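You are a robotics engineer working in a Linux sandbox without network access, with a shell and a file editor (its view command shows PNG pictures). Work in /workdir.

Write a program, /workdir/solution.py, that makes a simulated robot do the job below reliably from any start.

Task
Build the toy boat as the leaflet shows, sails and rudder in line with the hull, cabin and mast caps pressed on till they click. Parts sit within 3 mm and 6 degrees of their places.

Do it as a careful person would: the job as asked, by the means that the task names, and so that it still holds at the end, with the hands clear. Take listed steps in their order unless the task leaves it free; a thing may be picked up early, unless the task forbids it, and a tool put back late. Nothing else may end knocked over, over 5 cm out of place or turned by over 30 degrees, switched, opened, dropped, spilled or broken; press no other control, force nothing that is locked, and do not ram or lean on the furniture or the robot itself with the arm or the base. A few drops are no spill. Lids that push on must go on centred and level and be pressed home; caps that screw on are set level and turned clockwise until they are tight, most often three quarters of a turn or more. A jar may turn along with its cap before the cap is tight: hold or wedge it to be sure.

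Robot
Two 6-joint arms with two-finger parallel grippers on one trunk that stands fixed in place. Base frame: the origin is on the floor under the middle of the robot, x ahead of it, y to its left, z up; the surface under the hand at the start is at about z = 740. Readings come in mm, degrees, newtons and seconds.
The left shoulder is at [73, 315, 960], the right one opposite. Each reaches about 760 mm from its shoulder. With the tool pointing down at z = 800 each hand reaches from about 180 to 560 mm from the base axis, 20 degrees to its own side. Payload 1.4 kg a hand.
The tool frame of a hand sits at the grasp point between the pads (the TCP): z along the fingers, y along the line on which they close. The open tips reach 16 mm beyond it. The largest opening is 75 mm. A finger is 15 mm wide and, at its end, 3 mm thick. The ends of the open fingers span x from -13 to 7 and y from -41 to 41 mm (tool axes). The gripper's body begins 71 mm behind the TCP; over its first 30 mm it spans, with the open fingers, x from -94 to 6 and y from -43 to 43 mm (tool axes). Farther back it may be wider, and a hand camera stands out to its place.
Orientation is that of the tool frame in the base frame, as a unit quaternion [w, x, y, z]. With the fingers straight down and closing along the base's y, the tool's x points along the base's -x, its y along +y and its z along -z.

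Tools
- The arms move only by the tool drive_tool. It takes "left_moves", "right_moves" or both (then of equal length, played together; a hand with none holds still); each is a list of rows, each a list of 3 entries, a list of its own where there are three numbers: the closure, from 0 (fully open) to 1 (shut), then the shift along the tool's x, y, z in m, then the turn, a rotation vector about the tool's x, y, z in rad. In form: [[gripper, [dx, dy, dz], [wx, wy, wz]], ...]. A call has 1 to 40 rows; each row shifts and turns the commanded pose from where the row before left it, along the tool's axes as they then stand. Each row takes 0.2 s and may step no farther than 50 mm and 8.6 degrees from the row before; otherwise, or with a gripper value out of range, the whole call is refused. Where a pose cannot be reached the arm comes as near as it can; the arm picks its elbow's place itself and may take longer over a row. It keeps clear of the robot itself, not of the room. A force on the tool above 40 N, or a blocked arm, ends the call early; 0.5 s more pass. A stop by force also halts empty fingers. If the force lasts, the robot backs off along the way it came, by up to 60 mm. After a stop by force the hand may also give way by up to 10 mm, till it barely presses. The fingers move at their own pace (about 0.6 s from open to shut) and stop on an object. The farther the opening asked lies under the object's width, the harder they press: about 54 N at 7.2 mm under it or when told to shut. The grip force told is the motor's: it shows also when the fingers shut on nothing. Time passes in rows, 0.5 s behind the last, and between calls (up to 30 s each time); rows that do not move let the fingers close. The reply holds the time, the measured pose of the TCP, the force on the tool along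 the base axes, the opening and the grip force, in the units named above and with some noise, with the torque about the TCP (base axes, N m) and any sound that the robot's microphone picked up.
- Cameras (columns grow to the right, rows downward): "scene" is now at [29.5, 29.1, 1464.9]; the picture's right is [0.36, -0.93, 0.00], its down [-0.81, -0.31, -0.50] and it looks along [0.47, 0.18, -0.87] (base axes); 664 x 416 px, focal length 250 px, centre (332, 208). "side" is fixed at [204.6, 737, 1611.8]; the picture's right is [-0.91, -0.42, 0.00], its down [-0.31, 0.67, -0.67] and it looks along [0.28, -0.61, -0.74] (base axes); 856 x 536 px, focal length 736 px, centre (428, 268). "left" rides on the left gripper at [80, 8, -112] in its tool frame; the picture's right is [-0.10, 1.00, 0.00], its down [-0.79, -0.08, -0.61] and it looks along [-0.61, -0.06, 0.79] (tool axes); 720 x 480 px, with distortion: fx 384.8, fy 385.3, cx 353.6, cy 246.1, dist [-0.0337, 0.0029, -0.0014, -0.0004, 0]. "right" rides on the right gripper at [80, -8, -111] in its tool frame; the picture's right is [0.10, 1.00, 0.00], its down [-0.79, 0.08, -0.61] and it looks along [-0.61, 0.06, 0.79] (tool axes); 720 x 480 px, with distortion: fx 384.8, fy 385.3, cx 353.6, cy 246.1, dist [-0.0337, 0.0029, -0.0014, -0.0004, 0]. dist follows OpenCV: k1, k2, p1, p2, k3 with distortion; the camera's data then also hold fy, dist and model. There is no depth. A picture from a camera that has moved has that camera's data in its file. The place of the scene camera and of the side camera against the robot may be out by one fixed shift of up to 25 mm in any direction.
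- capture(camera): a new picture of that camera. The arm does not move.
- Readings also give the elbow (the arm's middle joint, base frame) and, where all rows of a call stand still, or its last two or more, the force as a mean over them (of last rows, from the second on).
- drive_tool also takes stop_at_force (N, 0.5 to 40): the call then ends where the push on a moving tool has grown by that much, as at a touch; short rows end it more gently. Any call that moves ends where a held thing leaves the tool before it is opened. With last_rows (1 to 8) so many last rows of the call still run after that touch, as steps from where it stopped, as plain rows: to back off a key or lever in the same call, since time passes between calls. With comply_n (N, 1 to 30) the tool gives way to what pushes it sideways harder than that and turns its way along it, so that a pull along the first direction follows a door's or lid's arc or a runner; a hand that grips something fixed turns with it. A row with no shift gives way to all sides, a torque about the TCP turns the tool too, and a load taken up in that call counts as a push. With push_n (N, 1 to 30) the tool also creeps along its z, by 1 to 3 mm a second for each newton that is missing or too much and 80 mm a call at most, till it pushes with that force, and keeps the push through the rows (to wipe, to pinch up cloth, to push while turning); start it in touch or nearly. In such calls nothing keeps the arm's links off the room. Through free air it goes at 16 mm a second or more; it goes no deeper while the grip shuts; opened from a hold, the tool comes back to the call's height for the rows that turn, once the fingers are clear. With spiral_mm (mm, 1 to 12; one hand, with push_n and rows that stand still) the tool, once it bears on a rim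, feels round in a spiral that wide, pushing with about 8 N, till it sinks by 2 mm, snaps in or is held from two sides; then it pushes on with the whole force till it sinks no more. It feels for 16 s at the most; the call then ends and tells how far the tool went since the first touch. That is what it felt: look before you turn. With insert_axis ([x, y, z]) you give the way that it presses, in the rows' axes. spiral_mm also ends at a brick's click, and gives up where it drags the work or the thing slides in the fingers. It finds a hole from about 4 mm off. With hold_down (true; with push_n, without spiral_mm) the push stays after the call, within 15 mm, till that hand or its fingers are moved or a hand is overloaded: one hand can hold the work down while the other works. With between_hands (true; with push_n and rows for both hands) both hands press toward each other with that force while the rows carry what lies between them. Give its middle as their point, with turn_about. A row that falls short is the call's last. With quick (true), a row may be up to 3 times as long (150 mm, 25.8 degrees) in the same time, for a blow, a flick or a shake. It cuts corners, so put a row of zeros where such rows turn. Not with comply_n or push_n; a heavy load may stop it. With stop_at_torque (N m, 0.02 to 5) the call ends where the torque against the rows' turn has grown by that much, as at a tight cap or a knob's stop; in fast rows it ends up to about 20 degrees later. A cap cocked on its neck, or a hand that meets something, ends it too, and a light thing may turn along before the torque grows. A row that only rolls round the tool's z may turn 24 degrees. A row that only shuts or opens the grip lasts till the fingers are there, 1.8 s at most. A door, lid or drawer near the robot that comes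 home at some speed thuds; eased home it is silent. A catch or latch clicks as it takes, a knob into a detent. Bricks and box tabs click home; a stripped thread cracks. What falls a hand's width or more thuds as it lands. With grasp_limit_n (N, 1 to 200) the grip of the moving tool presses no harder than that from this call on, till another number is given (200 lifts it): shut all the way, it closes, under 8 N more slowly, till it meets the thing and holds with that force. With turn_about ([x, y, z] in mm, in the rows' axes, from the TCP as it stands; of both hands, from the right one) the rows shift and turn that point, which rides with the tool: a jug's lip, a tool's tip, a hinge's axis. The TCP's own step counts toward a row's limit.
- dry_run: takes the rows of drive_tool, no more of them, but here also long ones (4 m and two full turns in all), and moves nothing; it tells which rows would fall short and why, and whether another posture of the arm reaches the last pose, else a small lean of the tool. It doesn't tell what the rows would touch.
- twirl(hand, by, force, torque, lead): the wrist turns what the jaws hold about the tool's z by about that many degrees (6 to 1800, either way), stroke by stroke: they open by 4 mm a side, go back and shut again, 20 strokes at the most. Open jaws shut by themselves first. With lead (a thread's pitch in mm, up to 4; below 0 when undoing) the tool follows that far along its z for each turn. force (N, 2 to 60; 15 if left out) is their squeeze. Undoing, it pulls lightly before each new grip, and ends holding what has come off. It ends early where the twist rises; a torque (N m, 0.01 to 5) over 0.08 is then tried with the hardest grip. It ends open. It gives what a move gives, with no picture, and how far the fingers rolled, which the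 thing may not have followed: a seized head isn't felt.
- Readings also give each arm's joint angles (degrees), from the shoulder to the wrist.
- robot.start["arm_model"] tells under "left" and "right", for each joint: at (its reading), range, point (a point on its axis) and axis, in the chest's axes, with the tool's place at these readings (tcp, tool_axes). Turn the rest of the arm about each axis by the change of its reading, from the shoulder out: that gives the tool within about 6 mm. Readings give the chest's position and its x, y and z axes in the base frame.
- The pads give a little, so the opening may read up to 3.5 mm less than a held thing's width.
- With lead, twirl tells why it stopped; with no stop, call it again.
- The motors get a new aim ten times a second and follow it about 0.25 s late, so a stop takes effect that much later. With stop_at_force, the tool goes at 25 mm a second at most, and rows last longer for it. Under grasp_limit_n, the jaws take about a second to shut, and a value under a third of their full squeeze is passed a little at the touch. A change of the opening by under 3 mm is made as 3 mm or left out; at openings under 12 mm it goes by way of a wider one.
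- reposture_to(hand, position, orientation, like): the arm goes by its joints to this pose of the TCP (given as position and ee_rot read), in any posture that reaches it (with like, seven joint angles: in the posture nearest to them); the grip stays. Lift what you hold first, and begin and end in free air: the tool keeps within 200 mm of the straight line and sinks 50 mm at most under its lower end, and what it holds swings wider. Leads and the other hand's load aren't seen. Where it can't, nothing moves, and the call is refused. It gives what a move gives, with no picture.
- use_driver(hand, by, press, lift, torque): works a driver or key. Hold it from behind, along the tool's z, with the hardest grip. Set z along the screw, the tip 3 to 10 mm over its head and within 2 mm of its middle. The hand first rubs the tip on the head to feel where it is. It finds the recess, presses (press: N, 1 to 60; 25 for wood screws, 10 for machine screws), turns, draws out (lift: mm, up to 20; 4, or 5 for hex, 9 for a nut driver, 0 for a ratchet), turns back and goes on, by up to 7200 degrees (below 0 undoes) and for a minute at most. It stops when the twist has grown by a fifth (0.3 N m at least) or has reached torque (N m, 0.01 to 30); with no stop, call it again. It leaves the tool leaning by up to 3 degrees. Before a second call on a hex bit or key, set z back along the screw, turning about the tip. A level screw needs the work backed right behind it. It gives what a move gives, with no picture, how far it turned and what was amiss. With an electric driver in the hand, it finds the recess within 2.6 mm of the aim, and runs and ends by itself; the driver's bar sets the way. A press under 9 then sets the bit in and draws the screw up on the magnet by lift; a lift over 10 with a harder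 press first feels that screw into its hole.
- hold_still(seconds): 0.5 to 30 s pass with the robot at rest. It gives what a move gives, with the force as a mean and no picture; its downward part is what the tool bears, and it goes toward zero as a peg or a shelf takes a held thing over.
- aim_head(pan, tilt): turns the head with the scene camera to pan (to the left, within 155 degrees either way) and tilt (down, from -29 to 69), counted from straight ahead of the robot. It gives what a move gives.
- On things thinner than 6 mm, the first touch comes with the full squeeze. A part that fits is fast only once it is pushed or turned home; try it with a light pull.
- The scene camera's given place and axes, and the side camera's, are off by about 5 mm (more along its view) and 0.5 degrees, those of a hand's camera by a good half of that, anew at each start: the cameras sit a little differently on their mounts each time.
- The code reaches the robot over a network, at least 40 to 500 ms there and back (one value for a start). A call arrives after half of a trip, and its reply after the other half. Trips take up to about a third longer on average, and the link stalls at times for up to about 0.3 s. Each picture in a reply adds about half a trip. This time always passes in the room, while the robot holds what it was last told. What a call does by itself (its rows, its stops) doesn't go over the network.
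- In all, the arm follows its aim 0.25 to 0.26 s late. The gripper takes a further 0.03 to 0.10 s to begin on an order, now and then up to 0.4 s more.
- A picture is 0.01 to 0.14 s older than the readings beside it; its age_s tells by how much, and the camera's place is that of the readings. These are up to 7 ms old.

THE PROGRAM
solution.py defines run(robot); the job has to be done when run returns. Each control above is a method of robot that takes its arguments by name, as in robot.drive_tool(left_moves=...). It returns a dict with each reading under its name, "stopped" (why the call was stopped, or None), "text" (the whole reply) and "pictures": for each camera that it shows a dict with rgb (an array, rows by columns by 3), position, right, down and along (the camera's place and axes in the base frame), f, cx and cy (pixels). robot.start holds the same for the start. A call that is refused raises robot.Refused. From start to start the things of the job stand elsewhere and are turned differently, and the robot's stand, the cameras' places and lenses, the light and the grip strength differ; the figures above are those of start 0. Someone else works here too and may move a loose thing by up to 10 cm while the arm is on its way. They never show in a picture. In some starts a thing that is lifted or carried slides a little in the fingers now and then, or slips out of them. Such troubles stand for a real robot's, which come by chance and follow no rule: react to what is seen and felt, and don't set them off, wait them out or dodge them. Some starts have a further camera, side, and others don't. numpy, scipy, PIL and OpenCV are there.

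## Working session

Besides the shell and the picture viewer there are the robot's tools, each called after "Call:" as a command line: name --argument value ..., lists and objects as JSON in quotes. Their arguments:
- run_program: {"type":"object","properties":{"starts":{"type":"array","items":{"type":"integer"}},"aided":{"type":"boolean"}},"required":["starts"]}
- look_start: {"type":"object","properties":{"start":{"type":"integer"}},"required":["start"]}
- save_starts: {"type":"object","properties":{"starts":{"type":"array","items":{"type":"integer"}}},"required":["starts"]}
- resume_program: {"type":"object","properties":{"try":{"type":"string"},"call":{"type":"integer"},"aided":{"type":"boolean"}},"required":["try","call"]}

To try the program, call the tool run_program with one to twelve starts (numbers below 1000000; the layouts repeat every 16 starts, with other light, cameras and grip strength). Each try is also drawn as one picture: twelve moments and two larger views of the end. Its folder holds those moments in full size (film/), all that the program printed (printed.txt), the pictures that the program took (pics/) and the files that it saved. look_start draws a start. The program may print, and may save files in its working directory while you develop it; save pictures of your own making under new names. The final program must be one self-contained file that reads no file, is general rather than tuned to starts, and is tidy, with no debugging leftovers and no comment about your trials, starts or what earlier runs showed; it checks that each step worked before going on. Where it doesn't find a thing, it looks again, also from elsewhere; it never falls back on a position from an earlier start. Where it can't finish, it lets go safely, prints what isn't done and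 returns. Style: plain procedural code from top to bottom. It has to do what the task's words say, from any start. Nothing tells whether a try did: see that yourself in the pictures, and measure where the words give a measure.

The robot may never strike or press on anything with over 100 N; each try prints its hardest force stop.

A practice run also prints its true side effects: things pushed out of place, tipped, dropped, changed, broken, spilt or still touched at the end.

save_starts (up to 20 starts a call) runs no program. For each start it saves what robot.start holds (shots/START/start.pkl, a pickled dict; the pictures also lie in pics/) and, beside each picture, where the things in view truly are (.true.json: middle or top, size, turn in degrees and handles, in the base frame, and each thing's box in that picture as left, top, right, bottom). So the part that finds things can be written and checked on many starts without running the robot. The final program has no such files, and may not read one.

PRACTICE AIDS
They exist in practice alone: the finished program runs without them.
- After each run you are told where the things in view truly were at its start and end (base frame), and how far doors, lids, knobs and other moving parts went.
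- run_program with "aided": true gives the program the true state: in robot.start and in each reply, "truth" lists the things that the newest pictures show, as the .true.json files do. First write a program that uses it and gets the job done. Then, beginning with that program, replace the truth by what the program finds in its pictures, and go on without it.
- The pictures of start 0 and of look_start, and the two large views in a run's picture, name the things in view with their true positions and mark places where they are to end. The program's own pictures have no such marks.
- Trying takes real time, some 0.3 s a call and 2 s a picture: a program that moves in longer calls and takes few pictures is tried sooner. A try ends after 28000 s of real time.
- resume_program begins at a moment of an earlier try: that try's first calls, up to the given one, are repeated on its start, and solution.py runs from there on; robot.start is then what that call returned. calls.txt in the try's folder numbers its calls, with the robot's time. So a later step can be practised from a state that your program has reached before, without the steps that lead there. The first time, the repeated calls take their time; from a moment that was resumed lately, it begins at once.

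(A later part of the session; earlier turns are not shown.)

```bash
cd /workdir && ls && cat mk.sh build.sh lg.sh && wc -l src/*.py && ls runs
```

```text
build.sh
dev.py
lg.sh
mk.sh
mont.py
old
pics
rp.py
runs
shots
show.py
solution.py
src
start0
sub.py
summ.py
t_cap.py
t_plan.py
t_sc.py
t_scene.py
t_way.py
tonefit.py
view
zoom.py
#!/bin/bash
# mk.sh [state-file] [upto] [runner]
cd /workdir; echo "RESUME='${1:+$(realpath $1)}'; UPTO=${2:-99}" > /tmp/cfg.py; ./build.sh /tmp/cfg.py src/x_log.py ${3:-src/x_run.py}
#!/bin/bash
# build.sh [extra files]: solution.py from the sources, with dev files behind
cd /workdir; : > solution.py
for f in src/[a-h]_*.py "$@"; do cat $f >> solution.py; printf '\n\n' >> solution.py; done
python - <<'P'
s=open('/workdir/solution.py').read().rstrip()+'\n'; open('/workdir/solution.py','w').write(s); compile(s,'solution.py','exec')
P
#!/bin/bash
# lg.sh RUN [from-pattern] [to-pattern]
d=$(ls -d /workdir/runs/$1* | tail -1)
sed -n "/${2:-.}/,/${3:-@@@}/p" $d/log.txt | sed 's/: the force on the tool changed.*//; s/  */ /g' | cut -c1-${W:-200}
  138 src/a_geom.py
   85 src/b_shapes.py
  309 src/c_fit.py
  135 src/d_arm.py
  197 src/e_plan.py
  297 src/f_look.py
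  308 src/g_hand.py
  263 src/h_job.py
   75 src/x_log.py
   45 src/x_probe1.py
    5 src/x_probe2.py
   29 src/x_probe3.py
   25 src/x_run.py
   68 src/xlib.py
 1979 total
002_start1
004_start1
005_start0
006_start0
006_start8
007_start1
007_start7
008_start13
009_start13
010_start13
011_start13
012_start13
013_start13
014_start13
015_start13
016_start13
017_start11
017_start2
017_start4
017_start8
018_start4
019_start11
020_start11
021_start2
```

```bash
cd /workdir && cat src/a_geom.py src/b_shapes.py
```

```text
import cv2
import numpy as np
from scipy.spatial.transform import Rotation


class Bag:
    """A plain record."""

    def __init__(self, **fields):
        self.__dict__.update(fields)


class Trouble(Exception):
    """A step could not be done."""


# ---------------------------------------------------------------- poses (4 x 4, in mm)

UP = np.array([0.0, 0.0, 1.0])


def unit(v):
    v = np.asarray(v, float)
    return v / np.maximum(np.linalg.norm(v, axis=-1, keepdims=True), 1e-9)


def pose(p=(0, 0, 0), R=np.eye(3)):
    T = np.tile(np.eye(4), np.broadcast_shapes(np.shape(p)[:-1], np.shape(R)[:-2]) + (1, 1))
    T[..., :3, 3], T[..., :3, :3] = p, R
    return T


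def rot(vector):
    """Rotation matrix of a rotation vector in degrees."""
    return Rotation.from_rotvec(np.radians(vector).reshape(-1, 3)).as_matrix().reshape(np.shape(vector) + (3,))


def rotvec(R):
    return np.degrees(Rotation.from_matrix(R[..., :3, :3]).as_rotvec())


def placed(x, y, z, yaw=0.0):
    return pose((x, y, z), rot((0, 0, yaw)))


def spun(angles):
    return pose(R=rot(np.multiply.outer(angles, UP)))


def inv(T):
    return np.linalg.inv(T)


def apply(T, points):
    """Points carried by a pose, or a set of points carried by each of many poses."""
    return np.asarray(points, float) @ T[..., :3, :3].swapaxes(-1, -2) + (T[:3, 3] if T.ndim == 2 else T[..., None, :3, 3])


def twist(d):
    d = np.asarray(d, float)
    return pose(d[..., :3], rot(d[..., 3:]))


def untwist(T):
    return np.concatenate([T[..., :3, 3], rotvec(T)], -1)


def yaw_of(T):
    return np.degrees(np.arctan2(T[1, 0] - T[0, 1], T[0, 0] + T[1, 1]))


def tilt_of(T):
    return np.degrees(np.arccos(np.clip(T[2, 2], -1, 1)))


def wrap(angle, period=360.0):
    return (angle + period / 2) % period - period / 2


def grid(*axes):
    return np.stack(np.meshgrid(*axes, indexing="ij"), -1).reshape(-1, len(axes)).astype(float)


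def span(limit, step):
    return np.arange(-int(limit / step), int(limit / step) + 1) * step


# ---------------------------------------------------------------- shapes, made of convex solids


def loft(paint, rings, weight=1.0):
    """A convex solid through rings of corners. weight tells how far its outline is trusted."""
    rings = np.asarray(rings, float)
    m, k = rings.shape[:2]
    index = np.arange(m * k).reshape(m, k)
    after = np.roll(index, -1, 1)
    v = rings.reshape(-1, 3)
    quads = np.stack([index[:-1], after[:-1], after[1:], index[1:]], -1).reshape(-1, 4)
    ends = [np.cross(r - r.mean(0), np.roll(r, -1, 0) - r.mean(0)).sum(0) for r in rings[[0, -1]]]
    normal = unit(np.vstack([np.cross(v[quads[:, 2]] - v[quads[:, 0]], v[quads[:, 3]] - v[quads[:, 1]])] + ends))
    centre = np.vstack([v[quads].mean(1), rings[0].mean(0), rings[-1].mean(0)])
    normal *= np.sign(((centre - v.mean(0)) * normal).sum(1))[:, None]
    n = len(quads)
    side = np.arange(n).reshape(m - 1, k)
    around = np.stack([index, after, np.vstack([np.full(k, n), side]), np.vstack([side, np.full(k, n + 1)])], -1)
    along = np.stack([index[:-1], index[1:], side, np.roll(side, 1, 1)], -1)
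    return Bag(paint=paint, weight=weight, v=v, normal=normal, offset=(normal * centre).sum(1),
               reach=(v @ normal.T).max(0), edges=np.vstack([around.reshape(-1, 4), along.reshape(-1, 4)]),
               centre=v.mean(0), radius=np.linalg.norm(v - v.mean(0), axis=1).max())


def turned(paint, profile, x=0.0, y=0.0, weight=1.0, sides=24):
    """An upright round solid; profile lists (radius, height)."""
    a = np.arange(sides) * 2 * np.pi / sides
    grow = 2 / (1 + np.cos(np.pi / sides))
    return loft(paint, [np.c_[x + grow * r * np.cos(a), y + grow * r * np.sin(a), np.full(sides, z)]
                        for r, z in profile], weight)


def hole(radius, z, x=0.0, y=0.0, paint="dark", weight=1.0):
    return turned(paint, [(radius, z - 0.01), (radius, z + 0.02)], x, y, weight)


def plate(paint, outline, half, weight=1.0):
    """A solid with this (x, z) outline that spans y from -half to half."""
    return loft(paint, [[(x, y, z) for x, z in outline] for y in (-half, half)], weight)


def box(paint, x0, x1, half, z0, z1, weight=1.0):
    return plate(paint, [(x0, z0), (x1, z0), (x1, z1), (x0, z1)], half, weight)


def rod(paint, a, b, radius, weight=1.0):
    """A round bar between two (x, z) points."""
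    a, b = np.array([a[0], 0.0, a[1]]), np.array([b[0], 0.0, b[1]])
    t = np.arange(12)[:, None] * np.pi / 6
    ring = radius * (np.cos(t) * [0, 1, 0] + np.sin(t) * np.cross(unit(b - a), [0, 1, 0]))
    return loft(paint, [a + ring, b + ring], weight)
TONES = {  # mean brightness, red-green, green-blue; spread of brightness, of saturation, of hue
    "table": (0.0, 0.005, 0.005, 0.4, 0.025, 0.015),
    "dark": (-1.35, 0.08, 0.06, 0.55, 0.1, 0.06),
    "finger": (-1.0, 0.015, 0.015, 0.55, 0.03, 0.02),
    "wood": (0.0, 0.092, 0.122, 0.42, 0.04, 0.02),
    "brass": (-0.45, 0.13, 0.23, 0.5, 0.085, 0.055),
    "blue": (-1.0, -0.062, -0.135, 0.45, 0.07, 0.035),
    "keel": (-1.2, 0.26, 0.012, 0.45, 0.08, 0.03),
    "mast": (-0.55, 0.19, 0.148, 0.35, 0.04, 0.024),
    "rudder": (-0.75, 0.2, 0.12, 0.48, 0.055, 0.024),
    "white": (0.15, 0.023, 0.038, 0.35, 0.025, 0.014),
    "red": (-0.7, 0.46, 0.035, 0.35, 0.08, 0.03),
    "green": (-0.38, -0.15, 0.12, 0.38, 0.07, 0.03),
    "orange": (-0.15, 0.28, 0.14, 0.48, 0.085, 0.035),
    "yellow": (-0.1, 0.094, 0.28, 0.42, 0.06, 0.03),
}
PAINT = {name: i for i, name in enumerate(TONES)}
TONE_MEAN = np.array([t[:3] for t in TONES.values()])
TONE_WHITEN = np.array([rot((np.degrees(np.arctan2(t[2], t[1])), 0, 0)) / t[3:] for t in TONES.values()])

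TABLE, DECK, SOCKET_TOP = 740.0, 40.0, 66.0
RUDDER_X, BOLLARD_X, AFT_X, WELL_X, FORE_X = -137.0, -82.0, -35.0, 20.0, 75.0


def hull_shape():
    half = np.array([(-150, 32), (-120, 39), (-70, 44.5), (-10, 46), (40, 43.5), (80, 36), (115, 23), (150, 2.2)])
    xy = np.vstack([half, half[::-1] * [1, -1]])

    def ring(z, stern=-150, bow=150, beam=1.0):
        return np.c_[stern + (xy[:, 0] + 150) / 300 * (bow - stern), xy[:, 1] * beam, np.full(len(xy), z)]

    waterline = ring(12, -147, 134, 0.88)
    shape = [loft("wood", [ring(DECK - 4), ring(DECK)]), loft("blue", [waterline, ring(DECK - 4)], 0.2),
             loft("keel", [ring(0, -146, 124, 0.74), waterline], 0.2), hole(3.3, DECK, RUDDER_X),
             turned("brass", [(4.95, DECK), (4.95, 57.5), (4.1, 58.3)], BOLLARD_X)]
    for x in (AFT_X, FORE_X):
        shape += [turned("brass", [(9.95, DECK), (9.95, SOCKET_TOP - 0.8), (9.1, SOCKET_TOP)], x),
                  hole(5.25, SOCKET_TOP, x)]
    shape += [box("wood", WELL_X + x - 2, WELL_X + x + 2, 17, DECK, DECK + 5.5, 0) for x in (-20, 20)]
    return shape + [hole(12.5, DECK, WELL_X, paint="blue", weight=0.3)]


HULL = hull_shape()
BLOCK_TOP = 38.0
BLOCK = [box("wood", -78.2, 78.2, 72.6, 0, BLOCK_TOP)]
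BALLAST = [turned("brass", [(11, 0), (11.8, 0.8), (11.8, 32), (11, 32.8)])]
CAP = [turned("yellow", [(9, 0), (9, 14.9), (6.6, 18.7), (4, 20)])]
RING = [turned("orange", [(13.4 + 7.4 * np.cos(a), 7.4 + 7.4 * np.sin(a)) for a in np.radians(range(-90, 91, 30))])]
MAST = [turned("mast", [(4.85, 0), (4.85, 140.4)]), turned("brass", [(2.9, 140.4), (2.9, 149), (2, 150)])]
RUDDER = [box("rudder", -39, 11, 5.8, 0, 15.4), rod("rudder", (11, 10.3), (29, 10.3), 3.1),
          plate("rudder", [(-20, 0), (-38, 0), (-46, -34), (-22, -34)], 2.2),
          turned("brass", [(2, -20), (2.9, -19), (2.9, 0)])]
CABIN = [box("white", -25, 25, 20.7, 0, 17.3),
         loft("green", [[(x * (25.7 - e), y * (21.5 - e), z) for x, y in ((-1, -1), (1, -1), (1, 1), (-1, 1))]
                        for e, z in ((0, 17.3), (0, 20.6), (1.2, 21.8))])]
CABIN += [plate("dark", [(x + 3.7 * np.cos(a), 9.2 + 3.7 * np.sin(a)) for a in np.radians(range(0, 360, 30))], 21.1, 0.5)
          for x in (-13, 0, 13)]


def sail_shape(paint):
    return [turned("wood", [(8.1, 0), (8.1, 107.2), (7.3, 108)]), hole(5.45, 108), rod("wood", (-7, 4), (-90, 4), 2.3),
            rod("wood", (-7, 89.7), (-53, 106.9), 2.1), plate(paint, [(-7, 4), (-89, 4), (-51.4, 106.3), (-7, 89.7)], 0.5)]


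def finger_shape(sign, carries_bar):
    """One finger in the tool's axes, with its pad in the plane y = 0."""
    cuts = [(16.5, 5.7, -4.8, 0.1, 2.8), (3.9, 5.8, -16.9, 0.1, 5.1), (-8, 5.9, -27, 0.7, 7.2), (-45.7, 6.2, -61.4, 3.1, 21.9),
            (-66, 6.2, -80, 3.1, 21.9)]
    rings = [[(near, sign * inner, z), (near, sign * outer, z), (far, sign * max(inner + 1, 1.4 + 0.3 * outer), z),
              (far, sign * inner, z)] for z, near, far, inner, outer in cuts]
    shape = [loft("finger", rings[i:i + 2], float(i < 3)) for i in range(4)]
    if carries_bar:
        shape.append(loft("finger", [[(7, -sign * 36, z), (7, sign * 22, z), (-20, sign * 22, z), (-20, -sign * 36, z)]
                                     for z in (-58, -72)], 0))
    return shape


PALM = [box("finger", -94, 7, 43, -101, -69, 0), turned("finger", [(34, -200), (34, -101)], -44, weight=0, sides=8)]
CAMERA = [plate("finger", [(90.3, -103.6), (69.7, -119.4), (84.3, -138.4), (104.9, -122.6)], 22, 0),
          box("finger", -10, 75, 13, -133, -118, 0)]
WRIST = [box("finger", -42, 42, 46, -105, 42, 0)]
FOREARM = [plate("white", [(-45, -45), (40, -45), (245, 20), (245, 102), (20, 102), (-45, 45)], 48, 0)]
UPPER_ARM = [box("white", -48, 48, 55, -110, 264, 0)]
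ROOM = [box("table", 738, 1500, 1500, TABLE, 2000, 0), box("table", -500, 175, 1500, 0, 930, 0),
        box("table", -100, 95, 95, 0, 1600, 0)]
```

```bash
cd /workdir && cat src/c_fit.py
```

```text
# ---------------------------------------------------------------- frames, and how well they are known

BELIEF = Bag(frames=[], cover=np.zeros((0, 0)))


def frame(T, parent=None, shape=None, name=""):
    """A pose relative to a parent, which may carry a shape. Pictures correct it once it is loosened."""
    return Bag(T=T.copy(), parent=parent, shape=shape, name=name, slots=None, pivot=np.eye(4))


def stir(f, mm, degrees):
    """A frame may have moved by about so much, along and about the axes of its pivot."""
    BELIEF.cover[f.slots, f.slots] += np.r_[np.broadcast_to(mm, 3), np.broadcast_to(degrees, 3)] ** 2.0


def fade(f, share):
    BELIEF.cover[f.slots] *= share
    BELIEF.cover[:, f.slots] *= share


def loosen(f, mm, degrees, pivot=np.eye(4)):
    """Forget what was known of a frame, but that it is within about so much of where it is now, in the pivot's axes."""
    if f.slots is None:
        f.slots = len(BELIEF.cover) + np.arange(6)
        BELIEF.frames.append(f)
        BELIEF.cover = np.pad(BELIEF.cover, (0, 6))
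    f.pivot = pivot
    fade(f, 0)
    stir(f, mm, degrees)
    return f


def remember():
    return [(f.T, f.pivot) for f in BELIEF.frames], BELIEF.cover.copy()


def recall(memory):
    for f, entry in zip(BELIEF.frames, memory[0]):
        f.T, f.pivot = entry
    n = len(memory[1])
    BELIEF.cover[:n], BELIEF.cover[:, :n] = 0, 0
    BELIEF.cover[:n, :n] = memory[1]


def world(f):
    return f.T if f.parent is None else world(f.parent) @ f.T


def lineage(f):
    return [] if f is None else [f] + lineage(f.parent)


def root_of(f):
    return lineage(f)[-1]


def correct(poses, error):
    for f, (T, pivot), move in zip(BELIEF.frames, poses, twist(error.reshape(-1, 6))):
        f.T = T @ pivot @ move @ inv(pivot)


def influence(f, other):
    """How the errors of all frames shift and turn a frame against another one, in the frame's own axes."""
    G, back = np.zeros((6, len(BELIEF.cover))), inv(world(f))
    for sign, chain in ((1, lineage(f)), (-1, lineage(other))):
        for link in chain:
            if link.slots is not None:
                T = back @ world(link) @ link.pivot
                G[:3, link.slots[:3]] += sign * T[:3, :3]
                G[3:, link.slots[3:]] += sign * T[:3, :3]
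                G[:3, link.slots[3:]] += sign * np.radians(np.cross(T[:3, 3], T[:3, :3].T)).T
    return G


def spread(f, other=None):
    """The covariance of a frame's place (mm) and turn (degrees) against another one, in its own axes."""
    G = influence(f, other)
    return G @ BELIEF.cover @ G.T


def doubt(f, other=None):
    return np.sqrt(np.maximum(np.diag(spread(f, other)), 0))


# ---------------------------------------------------------------- fitting shapes to pictures

MODEL_ERROR = np.array([0.12, 0.12, 0.15, 0.12, 0.12, 0.12])
EDGE_BIAS = 0.7  # pixels by which blur and shade may widen or narrow a whole outline


def to_pixels(view, xy):
    """From points on the camera's plane z = 1 to pixels, with the lens's distortion."""
    k1, k2, p1, p2, k3 = view.dist
    x, y = xy[..., 0], xy[..., 1]
    r2 = np.minimum(x * x + y * y, 2.5)
    k = 1 + r2 * (k1 + r2 * (k2 + r2 * k3))
    return np.stack([view.cx + view.fx * (x * k + 2 * p1 * x * y + p2 * (r2 + 2 * x * x)),
                     view.cy + view.fy * (y * k + p1 * (r2 + 2 * y * y) + 2 * p2 * x * y)], -1)


def to_plane(view, pixels):
    K = np.array([[view.fx, 0, view.cx], [0, view.fy, view.cy], [0, 0, 1]])
    return cv2.undistortPoints(np.asarray(pixels, float).reshape(-1, 1, 2), K, view.dist).reshape(-1, 2)


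def project(view, points):
    p = apply(inv(world(view.eye)), points)
    return to_pixels(view, p[..., :2] / np.maximum(p[..., 2:], 1.0))


def inside(view, pixels, margin=2):
    h, w = view.rgb.shape[:2]
    return ((pixels >= margin) & (pixels <= np.array([w, h]) - 1 - margin)).all(-1)


def sample(image, pixels):
    flat = pixels.reshape(-1, 2).astype(np.float32)
    flat = np.vstack([flat, np.zeros((-len(flat) % 1000, 2), np.float32)]).reshape(-1, 1000, 2)
    out = cv2.remap(image, flat, None, cv2.INTER_LINEAR, borderMode=cv2.BORDER_REPLICATE)
    return out.reshape(-1, *image.shape[2:])[:pixels.size // 2].reshape(pixels.shape[:-1] + image.shape[2:])


def cast(view, bodies, xy):
    """For each ray of the camera, the depth, paint and owner (index in bodies) of the first solid hit."""
    rays = np.c_[xy, np.ones(len(xy))]
    depth, paint, owner = np.full(len(xy), np.inf), np.zeros(len(xy), int), np.full(len(xy), -1)
    eye = world(view.eye)
    for i, body in enumerate(bodies):
        T = inv(world(body)) @ eye
        origin, d = T[:3, 3], rays @ T[:3, :3].T
        ways = unit(d)
        for s in body.shape:
            c = s.centre - origin
            near = np.flatnonzero(ways @ c > np.sqrt(c @ c - s.radius ** 2) if c @ c > s.radius ** 2 else depth)
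            if len(near) == 0:
                continue
            slope = d[near] @ s.normal.T
            t = (s.reach - s.normal @ origin) / np.where(np.abs(slope) < 1e-9, 1e-9, slope)
            enter = np.where(slope < 0, t, -np.inf).max(1)
            hit = (enter < np.where(slope >= 0, t, np.inf).min(1)) & (enter > 0) & (enter < depth[near])
            depth[near[hit]], paint[near[hit]], owner[near[hit]] = enter[hit], PAINT[s.paint], i
    return depth, paint, owner


def outline(view, body, bodies, spacing=4.0):
    """Points on the visible outline of a body's solids, with the paints expected on either side."""
    T = inv(world(view.eye)) @ world(body)
    origin = inv(T)[:3, 3]
    found = []
    for number, s in enumerate(body.shape):
        if not s.weight:
            continue
        front = s.normal @ origin > s.offset
        e = s.edges[front[s.edges[:, 2]] != front[s.edges[:, 3]]]
        v = apply(T, s.v)
        e = e[(v[e[:, 0], 2] > 15) & (v[e[:, 1], 2] > 15)]
        if len(e) == 0:
            continue
        xy = v[:, :2] / np.maximum(v[:, 2:], 15)
        way = xy[e[:, 1]] - xy[e[:, 0]]
        length = np.minimum(np.linalg.norm(way, axis=1) * view.fx, 1500)
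        total = np.cumsum(length)
        at = np.arange(spacing / 2, total[-1], spacing)
        k = np.searchsorted(total, at)
        t = 1 - (total[k] - at) / length[k]
        normal = unit(way[k] @ [[0, 1], [-1, 0]])
        normal *= np.sign(((xy[e[k, 0]] - xy.mean(0)) * normal).sum(1))[:, None]
        found.append(np.c_[s.v[e[k, 0]] * (1 - t[:, None]) + s.v[e[k, 1]] * t[:, None], normal,
                           np.tile([PAINT[s.paint], s.weight, number], (len(k), 1)), e[k, :2], t])
    rows = np.vstack(found) if found else np.zeros((0, 11))
    p = apply(T, rows[:, :3])
    xy = p[:, :2] / p[:, 2:]
    keep = inside(view, to_pixels(view, xy), 4)
    rows, p, xy = rows[keep], p[keep], xy[keep]
    step = rows[:, 3:5] / view.fx
    depth, paint, owner = (a.reshape(4, -1) for a in
                           cast(view, bodies, np.vstack([xy + k * step for k in (-0.15, 0.7, -2.0, 2.5)])))
    me = [b is body for b in bodies].index(True)
    keep = ((paint[0] == rows[:, 5]) & (owner[0] == me) & (depth[0] > p[:, 2] - 6) & (depth[1] > p[:, 2] - 3)
            & (paint[2] == paint[0]) & (paint[3] == paint[1]) & (paint[0] != paint[1]))
    rows = rows[keep]
    return Bag(view=view, body=body, point=rows[:, :3], normal=rows[:, 3:5], xy=xy[keep], weight=rows[:, 6],
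               inner=paint[0, keep], outer=paint[1, keep], source=rows[:, 7:])


def tones(rgb):
    """Brightness (log) and two hue coordinates of colours that are scaled so that the table is 1."""
    total = rgb.sum(-1) + 0.24
    return np.stack([np.log(total / 3), (rgb[..., 0] - rgb[..., 1]) / total, (rgb[..., 1] - rgb[..., 2]) / total], -1)


def unlike(tone, paint):
    """Squared distance of tones from those of a paint, in its own spreads."""
    return ((((tone - TONE_MEAN[paint])[..., None, :] @ TONE_WHITEN[paint])[..., 0, :]) ** 2).sum(-1)


def edge_scores(o, reach):
    """How well each place along the normals of an outline looks like the edge that is expected."""
    s = np.arange(-reach - 4, reach + 4.01, 0.5)
    line = o.xy[:, None] + s[:, None] * o.normal[:, None] / o.view.fx
    across = (o.normal @ [[0, 1], [-1, 0]])[:, None] / o.view.fx
    rgb = sum(sample(o.view.rgb, to_pixels(o.view, line + k * across)) for k in (-1, 0, 1)) / 3
    inner, outer = (rgb[:, 3:-13] + rgb[:, 4:-12]) / 2, (rgb[:, 12:-4] + rgb[:, 13:-3]) / 2
    slope = np.linalg.norm(rgb[:, 9:-7] + rgb[:, 10:-6] - rgb[:, 7:-9] - rgb[:, 6:-10], axis=-1) / 2
    a, b = tones(inner), tones(outer)
    A, B = o.inner[:, None], o.outer[:, None]
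    aa, bb = unlike(a, A), unlike(b, B)
    order = unlike(b, A) - aa + unlike(a, B) - bb
    fits = 1 / (1 + (aa / 10) ** 2) / np.where(B == 0, 1 + np.minimum(bb / 20, 1.5), 1 + (bb / 10) ** 2)
    level = (inner + outer).mean(-1) / 2 + 0.3
    return s[8:-8], slope, fits * np.clip(0.4 + order / 10, 0, 1) * np.tanh(slope / level / 0.15)


def find_edges(o, reach):
    """Pick the edge for each point of an outline: its offset in pixels and how sure it is."""
    s, slope, score = edge_scores(o, reach)
    peak = (slope[:, 1:-1] >= slope[:, :-2]) & (slope[:, 1:-1] > slope[:, 2:])
    rank = peak * score[:, 1:-1] * np.sqrt(slope[:, 1:-1]) * np.exp(-0.7 * (s[1:-1] / reach) ** 2)
    k, i = rank.argmax(1) + 1, np.arange(len(rank))
    a, b, c = slope[i, k - 1], slope[i, k], slope[i, k + 1]
    o.shift = s[k] + 0.25 * np.clip((c - a) / np.maximum(2 * b - a - c, 1e-6), -1, 1)
    o.sure = score[i, k] * (rank.max(1) > 0)
    o.goal = (o.xy * o.normal).sum(1) + o.shift / o.view.fx


def residuals(o):
    """Pixel distances of an outline's points from their edges, and how a move of the body changes them."""
    T = inv(world(o.view.eye)) @ world(o.body)
    p = apply(T, o.point)
    along = (p[:, :2] * o.normal).sum(1) / p[:, 2]
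    g = (np.c_[o.normal, -along] * o.view.fx / p[:, 2:]) @ T[:3, :3]
    return (along - o.goal) * o.view.fx, np.c_[g, np.radians(np.cross(o.point, g))]


def fit(jobs, reaches=(10, 6, 3, 2)):
    """Correct the frames till the outlines of the bodies lie on the edges in the pictures.

    Each job is (view, bodies to fit, all bodies that may show). Returns the outlines.
    """
    before, P = remember()
    error, seen = np.zeros(len(P)), []
    for reach in reaches:
        lines = [outline(view, body, shown, 3.0 if reach < 5 else 5.0) for view, fitted, shown in jobs for body in fitted]
        seen = [o for o in lines if len(o.point)]
        if not seen:
            return seen
        for o in seen:
            find_edges(o, reach)
        G = np.vstack([influence(o.body, o.view.eye) for o in seen])
        for scale in np.array([0.6, 0.35, 0.2, 0.15]) * reach + 0.3:
            H, b = np.zeros((len(G), len(G))), np.zeros(len(G))
            for i, o in enumerate(seen):
                o.miss, J = residuals(o)
                w = o.weight * o.sure / (1 + (o.miss / scale) ** 2) ** 2 / (scale + 0.4) ** 2
                weighted, k = w[:, None] * (J - w @ J / (w.sum() + EDGE_BIAS ** -2)), slice(6 * i, 6 * i + 6)
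                damp = np.linalg.inv(np.eye(6) + weighted.T @ J * MODEL_ERROR ** 2)
                H[k, k], b[k] = damp @ weighted.T @ J, damp @ weighted.T @ o.miss
            gain = P @ G.T @ np.linalg.inv(np.eye(len(G)) + H @ G @ P @ G.T)
            error = gain @ (H @ G @ error - b)
            correct(before, error)
    P = P - gain @ H @ G @ P
    BELIEF.cover = (P + P.T) / 2
    return seen


def support(lines, bodies):
    """How many of the bodies' outline points lie on an edge, and their share of those in view."""
    mine = [o for o in lines if o.body in bodies]
    good = sum(o.weight @ ((np.abs(o.miss) < 1.2) & (o.sure > 0.12)) for o in mine)
    return good, good / max(sum(o.weight.sum() for o in mine), 1)


def likeness(view, paint):
    """A picture of how much each pixel looks like a paint rather than like the table or the fingers."""
    if paint not in view.maps:
        if "tone" not in view.maps:
            view.maps["tone"] = tones(cv2.GaussianBlur(view.rgb, (0, 0), 0.8))
            view.maps["plain"] = np.minimum(*(unlike(view.maps["tone"], PAINT[p]) for p in ("table", "finger")))
        d = unlike(view.maps["tone"], paint)
        view.maps[paint] = (np.clip(0.5 + (view.maps["plain"] - d) / 8, 0, 1) / (1 + (d / 14) ** 2)).astype(np.float32)
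    return view.maps[paint]


def rate(view, bodies, shown, moves, gap=3.0):
    """How well the bodies' colours match the picture after each of these moves (in the camera's frame)."""
    score, count = np.zeros(len(moves)), 0
    for body in bodies:
        o = outline(view, body, shown, 4.0)
        p = apply(inv(world(view.eye)) @ world(body), o.point)
        step = np.c_[o.normal, np.zeros(len(p))] * p[:, 2:] * gap / view.fx
        thin = np.arange(len(p)) % (1 + len(p) // 150) == 0
        for paint in set(o.inner) - {PAINT["dark"]}:
            k = thin & (o.inner == paint)
            if not k.any():
                continue
            for sign in (-1, 1):
                q = (p[k] + sign * step[k]) @ moves[:, :3, :3].transpose(0, 2, 1) + moves[:, None, :3, 3]
                pixels = to_pixels(view, q[..., :2] / np.maximum(q[..., 2:], 1))
                score -= sign * (sample(likeness(view, paint), pixels) * inside(view, pixels)).sum(1)
            count += k.sum()
    return score / max(count, 1)


def turn_roughly(view, bodies, shown, degrees):
    """Turn a camera that may be out by so many degrees till the bodies lie on their colours."""
    turns = grid([0], [0], [0], span(degrees, 0.8), span(degrees, 0.8), span(degrees, 3.0))
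    best = -turns[rate(view, bodies, shown, twist(turns), 4.0).argmax()]
    G, (poses, P) = influence(view.eye, None), remember()
    correct(poses, P @ G.T @ np.linalg.solve(G @ P @ G.T + np.diag([9, 9, 9, 0.1, 0.1, 0.5]), best))
```

```bash
cd /workdir && cat src/d_arm.py src/e_plan.py
```

```text
# ---------------------------------------------------------------- the arms

LOW, HIGH = np.array([-145, -80, 30, -82, 12, -114.0]), np.array([160, 110, 168, 82, 168, 114.0])
LINKS = np.array([(0, 0, 0), (20, 0, 0), (0, 0, 264), (245, 0, 60), (0, 0, -74), (0, 0, 0)], float)
ZERO = np.array([0, 0, 90, 90, 90, 0.0])
DOWN = np.diag([-1.0, 1.0, -1.0])
FLANGE = pose(DOWN @ (44, 0, 166.3), DOWN)
WIDE = 75.0


def make_arm(robot, name, side):
    """An arm as a chain of frames, with one for each error that lies between its readings and the truth."""
    arm = Bag(name=name, side=side, closure=0.0, held=None, joints=[], slacks=[], balance=130.0,
              axes=np.array([(0, 0, -side), (0, 1, 0), (0, 1, 0), (0, 1, 0), (side, 0, 0), (0, 0, side)], float),
              stand=pose(np.round(robot.start["chest position"], -1) + (60, side * 300, 0)))
    arm.base = link = loosen(frame(arm.stand), 8, 0.7)
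    for axis, spread in zip(arm.axes, (1, 1.5, 1.5, 3, 3, 3)):
        arm.joints.append(frame(pose(), link))
        link = loosen(frame(pose(), arm.joints[-1]), 0, np.abs(axis) * spread)
        arm.slacks.append(link)
    arm.tool = loosen(frame(FLANGE, link), 0.8, 0.15)
    arm.fingers = [frame(pose(), arm.tool, finger_shape(sign, sign == side), "finger") for sign in (1, -1)]
    arm.hand = arm.fingers + [frame(pose(), arm.tool, PALM, "palm")]
    arm.limbs = [frame(pose(), parent, shape, "limb") for parent, shape in
                 ((arm.tool, CAMERA), (arm.slacks[3], WRIST), (arm.slacks[2], FOREARM), (arm.slacks[1], UPPER_ARM))]
    take_readings(arm, robot.start)
    camera = camera_pose(robot.start["pictures"][name])
    arm.mount = pose((80, side * 7.9, -111.5), (inv(arm.reading) @ camera)[:3, :3])
    arm.skew = pose((arm.reading @ arm.mount - camera)[:3, 3])
    arm.eye = loosen(frame(arm.mount, arm.tool), 2.5, 0.2)
    return arm


def camera_pose(picture):
    axes = np.stack([picture["right"], picture["down"], picture["along"]], 1)
    return pose(picture["position"], Rotation.from_matrix(axes).as_matrix())


def take_readings(arm, reply):
    w, x, y, z = reply[arm.name + "_ee_rot"]
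    set_reading(arm, pose(reply[arm.name + "_position"], Rotation.from_quat([x, y, z, w]).as_matrix()))
    arm.opening, arm.force = reply[arm.name + "_opening"], np.array(reply[arm.name + "_contact_force"])
    for finger, sign in zip(arm.fingers, (1, -1)):
        finger.T = pose((0, sign * arm.opening / 2, 0))


def set_reading(arm, T):
    arm.reading, arm.q = T, solve(arm, inv(arm.stand) @ T)
    for joint, step in zip(arm.joints, steps(arm, arm.q)):
        joint.T = step


def steps(arm, q):
    return pose(LINKS, rot((q - ZERO)[..., None] * arm.axes))


def chain(arm, q, true=True):
    """The poses of the six joints and of the tool at these joint readings: truly, or as they would be read."""
    T, poses, step = arm.base.T if true else arm.stand, [], steps(arm, q)
    for i, slack in enumerate(arm.slacks):
        T = T @ step[..., i, :, :] @ (slack.T if true else pose())
        poses.append(T)
    return np.stack(poses + [T @ (arm.tool.T if true else FLANGE)], -3)


def solve(arm, T):
    """Joint angles for tool poses against the arm's stand; beyond its reach the elbow comes out straight."""
    mirror = np.diag([1.0, -arm.side, 1.0, 1.0])
    T = mirror @ T @ inv(FLANGE) @ mirror
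    first = np.arctan2(T[..., 1, 3], T[..., 0, 3])
    R = rot(np.degrees(first)[..., None] * -UP) @ T[..., :3, :3]
    lean = np.arctan2(R[..., 0, 2], R[..., 2, 2])
    x, z = np.hypot(T[..., 0, 3], T[..., 1, 3]) + 74 * np.sin(lean) - 20, T[..., 2, 3] + 74 * np.cos(lean)
    upper, fore = 264, np.hypot(245, 60)
    bend = np.arccos(np.clip((x * x + z * z - upper ** 2 - fore ** 2) / (2 * upper * fore), -1, 1))
    second = np.arctan2(x, z) - np.arctan2(fore * np.sin(bend), upper + fore * np.cos(bend))
    third = bend + np.arctan2(60, 245)
    return np.degrees(np.stack([first, second, third, lean + np.pi - second - third,
                                np.arccos(np.clip(-R[..., 1, 2], -1, 1)), -np.arctan2(R[..., 1, 0], R[..., 1, 1])], -1))


def joints_for(arm, T):
    """The joint readings at which the tool truly has these poses."""
    slack = np.array([rotvec(f.T) @ axis for f, axis in zip(arm.slacks, arm.axes)])
    return solve(arm, inv(arm.base.T) @ T @ inv(arm.tool.T) @ FLANGE) - slack


def leeway(q):
    """By how many degrees the tightest joint stays inside its range."""
    return np.minimum(q - LOW, HIGH - q).min(-1)


def aimed(p, heading, pitch=0.0):
    """A tool pose: the fingers point down, leaning by pitch toward the heading, and close across it."""
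    R = rot(np.multiply.outer(heading, UP)) @ rot(np.multiply.outer(pitch, (0, -1.0, 0))) @ DOWN
    return pose(p, R)


def rows_through(arm, poses):
    """Rows that take the tool from the first of these poses through the others."""
    moves = untwist(inv(poses[:-1]) @ poses[1:])
    return [[arm.closure, (d[:3] / 1000).tolist(), np.radians(d[3:]).tolist()] for d in moves]


def still(arm, count):
    return [[arm.closure, [0, 0, 0], [0, 0, 0]]] * count


def apart(A, B):
    """How far two poses differ, in mm, with a degree counted as 2 mm."""
    return np.linalg.norm(untwist(inv(A) @ B) * (1, 1, 1, 2, 2, 2), axis=-1)


def shake(arm, moved):
    """The play in the joints settles anew with every move."""
    share = np.exp(-moved / 80) * (0.85 if moved > 0.7 else 0.99)
    arm.tool.T = FLANGE @ twist(share * untwist(inv(FLANGE) @ arm.tool.T))
    fade(arm.tool, share)
    stir(arm.tool, 0.8 * np.sqrt(1 - share ** 2), 0.15 * np.sqrt(1 - share ** 2))


def drive(cell, moves, **options):
    """Play rows on one or both arms and take in the readings."""
    count = max(len(rows) for rows in moves.values())
    for first in range(0, count, 40):
        reply = cell.robot.drive_tool(**{arm.name + "_moves": (rows + still(arm, count - len(rows)))[first:first + 40]
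                                         for arm, rows in moves.items()}, **options)
        cell.clicked |= "snap" in reply["text"] or "click" in reply["text"]
        for arm in cell.arms:
            before = arm.reading
            take_readings(arm, reply)
            shake(arm, apart(before, arm.reading))
        if reply["stopped"]:
            break
    return reply
# ---------------------------------------------------------------- moving clear of things

PARKED = np.array([-62, 0, 98, 72, 90, 0.0])
ROOMY, ARM_MARGIN = 14.0, 28.0


def skin(shape, spacing):
    """Points on the surface of a shape, about so far apart."""
    points = []
    for s in shape:
        p = grid(*(np.linspace(a, b, 2 + int((b - a) / spacing)) for a, b in zip(s.v.min(0), s.v.max(0))))
        p = p[np.abs((p @ s.normal.T - s.reach).max(1)) < 0.6 * spacing]
        for _ in range(3):
            d = p @ s.normal.T - s.reach
            p = p - s.normal[d.argmax(1)] * d.max(1)[:, None]
        points += [s.v[::1 + len(s.v) // 12], p]
    points = np.vstack(points)
    return points[np.unique(np.round(points / (0.7 * spacing)), axis=0, return_index=True)[1]]


FINGER_SKIN = np.vstack([skin(finger_shape(1, False)[:2], 5), skin(finger_shape(1, False)[2:], 13)])
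LIMB_SKINS = [(6, skin(PALM, 20), 6), (6, skin(CAMERA, 14), 5), (3, skin(WRIST, 40), 14), (2, skin(FOREARM, 50), 18)]


def gaps(points, padding, bodies):
    """For each set of points, how far it stays from each of the bodies and, last, from the table."""
    flat, pad = np.ascontiguousarray(points.reshape(-1, 3).T), np.broadcast_to(padding, points.shape[1])
    table = np.full((len(points), len(bodies) + 1), 99.0)
    table[:, -1] = (points[..., 2] - pad).min(1) - TABLE
    for column, body in zip(table.T, bodies):
        T, margin = world(body), ARM_MARGIN * (body.name in ("finger", "palm", "limb"))
        corners, near = apply(T, np.vstack([s.v for s in body.shape])).T, 55 + margin
        close = np.flatnonzero(((flat > corners.min(1)[:, None] - near) & (flat < corners.max(1)[:, None] + near)).all(0))
        p, gap = T[:3, :3].T @ (flat[:, close] - T[:3, 3:]), np.full(len(close), 99.0 + margin)
        for s in body.shape if len(close) else ():
            rough = np.maximum(s.v.min(0)[:, None] - p, p - s.v.max(0)[:, None]).max(0)
            k = np.flatnonzero(rough < np.minimum(gap, near))
            gap[k] = np.minimum(gap[k], np.maximum(rough[k], (s.normal @ p[:, k] - s.reach[:, None]).max(0)))
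        np.minimum.at(column, close // len(pad), gap - margin - pad[close % len(pad)])
    return table


def arm_gaps(arm, q, opening, bodies, load=None):
    """How far an arm, with the points of a load in its hand, stays from the bodies at each of these postures."""
    poses = chain(arm, q)
    finger = FINGER_SKIN + (0, opening / 2, 0)
    pieces = LIMB_SKINS + [(6, np.vstack([finger, finger * (1, -1, 1)]), 0)] + [(6, load, 0)] * (load is not None)
    return gaps(np.concatenate([apply(poses[:, link], points) for link, points, _ in pieces], 1),
                np.concatenate([np.full(len(points), pad) for _, points, pad in pieces]), bodies)


def load_of(arm):
    return apply(arm.held.T, skin(arm.held.shape, 10)) if arm.held else None


def other(cell, arm):
    return cell.arms[arm is cell.arms[0]]


def obstacles(cell, arm=None):
    """The room and the things in it; for an arm, also the other arm, but not what it holds."""
    bodies = [cell.room] + [t for t in cell.things if t.known and not (arm and arm.tool in lineage(t))]
    return bodies + (other(cell, arm).hand + other(cell, arm).limbs if arm else [])


def ghost(arm, tool):
    """The bodies of an arm as they would stand with the tool at this pose."""
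    poses = chain(arm, joints_for(arm, tool))
    shapes = (6, PALM + CAMERA + arm.fingers[0].shape + arm.fingers[1].shape), (3, WRIST), (2, FOREARM), (1, UPPER_ARM)
    return [frame(poses[link], None, shape, "limb") for link, shape in shapes]


def raised(T, mm):
    return pose(np.multiply.outer(mm, UP)) @ T


def stations(arm, way, pace=1.0):
    """Postures along a way through the given ones, one for each row, starting and ending gently."""
    q = np.vstack([np.linspace(a, b, 8, endpoint=False) for a, b in zip(way[:-1], way[1:])] + [way[-1]])
    tools = chain(arm, q)[:, -1]
    moves = untwist(inv(tools[:-1]) @ tools[1:])
    lengths = np.max([np.linalg.norm(moves[:, :3], axis=1) / 32, np.linalg.norm(moves[:, 3:], axis=1) / 6,
                      np.abs(np.diff(q, axis=0)).max(1) / 7], 0) + 1e-4
    marks, count = np.r_[0, np.cumsum(lengths)], 3 + int(lengths.sum() / pace)
    speed = np.minimum(np.minimum(np.arange(count), np.arange(count)[::-1]) + 1, 3)
    at = np.r_[0, np.cumsum(speed)] / speed.sum() * marks[-1]
    return np.stack([np.interp(at, marks, column) for column in q.T], 1)


def find_way(cell, arm, goal):
    """The shortest of a number of ways from the arm's posture to another that keeps clear of all things."""
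    load, opening = load_of(arm), max(arm.opening, WIDE * (1 - arm.closure))
    bodies, ends = obstacles(cell, arm), np.array([arm.q, goal])
    end_gaps, tools = arm_gaps(arm, ends, opening, bodies, load), chain(arm, ends)[:, -1]
    heights = tools[:, 2, 3]
    ways = [ends]
    for level in heights.max() + np.array([0, 35, 80, 130, 190]):
        for back in (0, 12):
            vias = np.clip(joints_for(arm, raised(tools, level - heights)) + np.array([0, -back, back, 0, 0, 0]), LOW, HIGH)
            ways += [np.vstack([arm.q, vias[k], goal]) for k in ([0], [1], [0, 1])]
    chance = np.random.default_rng(0)
    for _ in range(60):
        vias = np.clip(ends + chance.normal((0, -15, 0, 5, 0, 0), (15, 12, 18, 20, 15, 20), (2, 6)), LOW, HIGH)
        ways.append(np.vstack([arm.q, vias, goal]))
    for way in sorted(ways, key=lambda w: len(stations(arm, w))):
        q = stations(arm, way, 0.4)
        travelled = np.linalg.norm(chain(arm, q)[:, None, -1, :3, 3] - tools[:, :3, 3], axis=-1)
        needed = np.minimum((end_gaps - 1.5 + 0.15 * travelled[..., None]).min(1), ROOMY)
        if (arm_gaps(arm, q, opening, bodies, load) >= needed).all():
            return way
    return None


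def follow(cell, arm, q, **options):
    """Drive an arm through postures."""
    reply = drive(cell, {arm: rows_through(arm, chain(arm, q, False)[:, -1])}, **options)
    if arm.held and arm.opening < arm.way.width - 4.5:
        thing, arm.held = arm.held, None
        lose(thing)
        raise Trouble(f"the {thing.name} slipped from the fingers")
    return reply


def travel(cell, arm, goal):
    """Take an arm to a posture, round whatever is in the way."""
    for _ in range(3):
        if np.abs(goal - arm.q).max() < 2.5:
            return
        way = find_way(cell, arm, goal)
        if way is None:
            break
        reply = follow(cell, arm, stations(arm, way))
        note("travel", arm, goal, way, reply)
    if np.abs(goal - arm.q).max() > 8:
        raise Trouble(f"the {arm.name} arm has no free way")


def slide(cell, arm, goal, pace=20.0, **options):
    """Move the tool straight toward a pose. Returns the robot's reply."""
    now = world(arm.tool)
    move = untwist(inv(now) @ goal)
    count = 1 + int(max(np.linalg.norm(move[:3]) / pace, np.linalg.norm(move[3:]) / 4))
    return follow(cell, arm, joints_for(arm, now @ twist(np.linspace(0, move, count + 1))), **options)


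def reach(cell, arm, goal, within=2.5, tries=3):
    """Move the tool straight to a pose and make up for what it falls short."""
    for _ in range(tries):
        if apart(world(arm.tool), goal) > within:
            slide(cell, arm, goal)


def back_off(cell):
    """Draw the hands straight up till they and what they hold are clear of all things."""
    for arm in cell.arms:
        tools = raised(world(arm.tool), np.arange(0, 160, 10))
        q = joints_for(arm, tools)
        gap = arm_gaps(arm, q, arm.opening, obstacles(cell, arm), load_of(arm)).min(1)
        enough = np.r_[(gap[:-1] > ROOMY) | (leeway(q[1:]) < -3), True].argmax()
        if enough:
            slide(cell, arm, tools[enough], pace=8)


def set_opening(cell, arm, opening, **options):
    arm.closure = float(np.clip(1 - opening / WIDE, 0, 1))
    return drive(cell, {arm: still(arm, 1)}, **options)


def vantages(cell, arm, spot, distances=(260, 320, 390), lowest=0.0, heading=None, across=None, pitch=35, avoid=()):
    """Postures, the best first, from which an arm's camera sees a spot: on a heading, or across another."""
    options = grid(range(-180, 180, 15), range(-10, 66, 15), distances)
    T = aimed(np.zeros(3), options[:, 0], options[:, 1])
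    T[:, :3, 3] = spot - apply(T, arm.mount[None, :3, 3])[:, 0] - options[:, 2:] * (T[:, :3, :3] @ (-0.4, 0, 0.917))
    q = joints_for(arm, T)
    cost = ((options[:, 1] - pitch) / 35) ** 2 + options[:, 2] / 200 + 2 / np.maximum(leeway(q), 1)
    if heading is not None:
        cost += (wrap(options[:, 0] - heading) / 40) ** 2
    if across is not None:
        cost += 4 * np.cos(np.radians(options[:, 0] - across)) ** 2
    order = [i for i in np.argsort(cost) if leeway(q[i]) > 0 and T[i, 2, 3] > lowest][:200]
    bodies = obstacles(cell, arm)
    for i in order:
        if arm_gaps(arm, q[i:i + 1], WIDE, bodies + list(avoid)).min() > 26:
            eye = frame(T[i] @ arm.mount)
            p = apply(inv(eye.T), spot + grid([-7, 7], [-7, 7], [-4, 12]))
            if (cast(Bag(eye=eye), bodies, p[:, :2] / p[:, 2:])[0] > p[:, 2] - 35).mean() > 0.8:
                yield q[i]


def go_look(cell, arm, spot, **wishes):
    """Take an arm to where its camera sees a spot. Returns whether there is such a place."""
    for q, _ in zip(vantages(cell, arm, spot, **wishes), range(4)):
        if find_way(cell, arm, q) is not None:
            arm.closure *= bool(arm.held)
            travel(cell, arm, q)
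            return True
    return False
```

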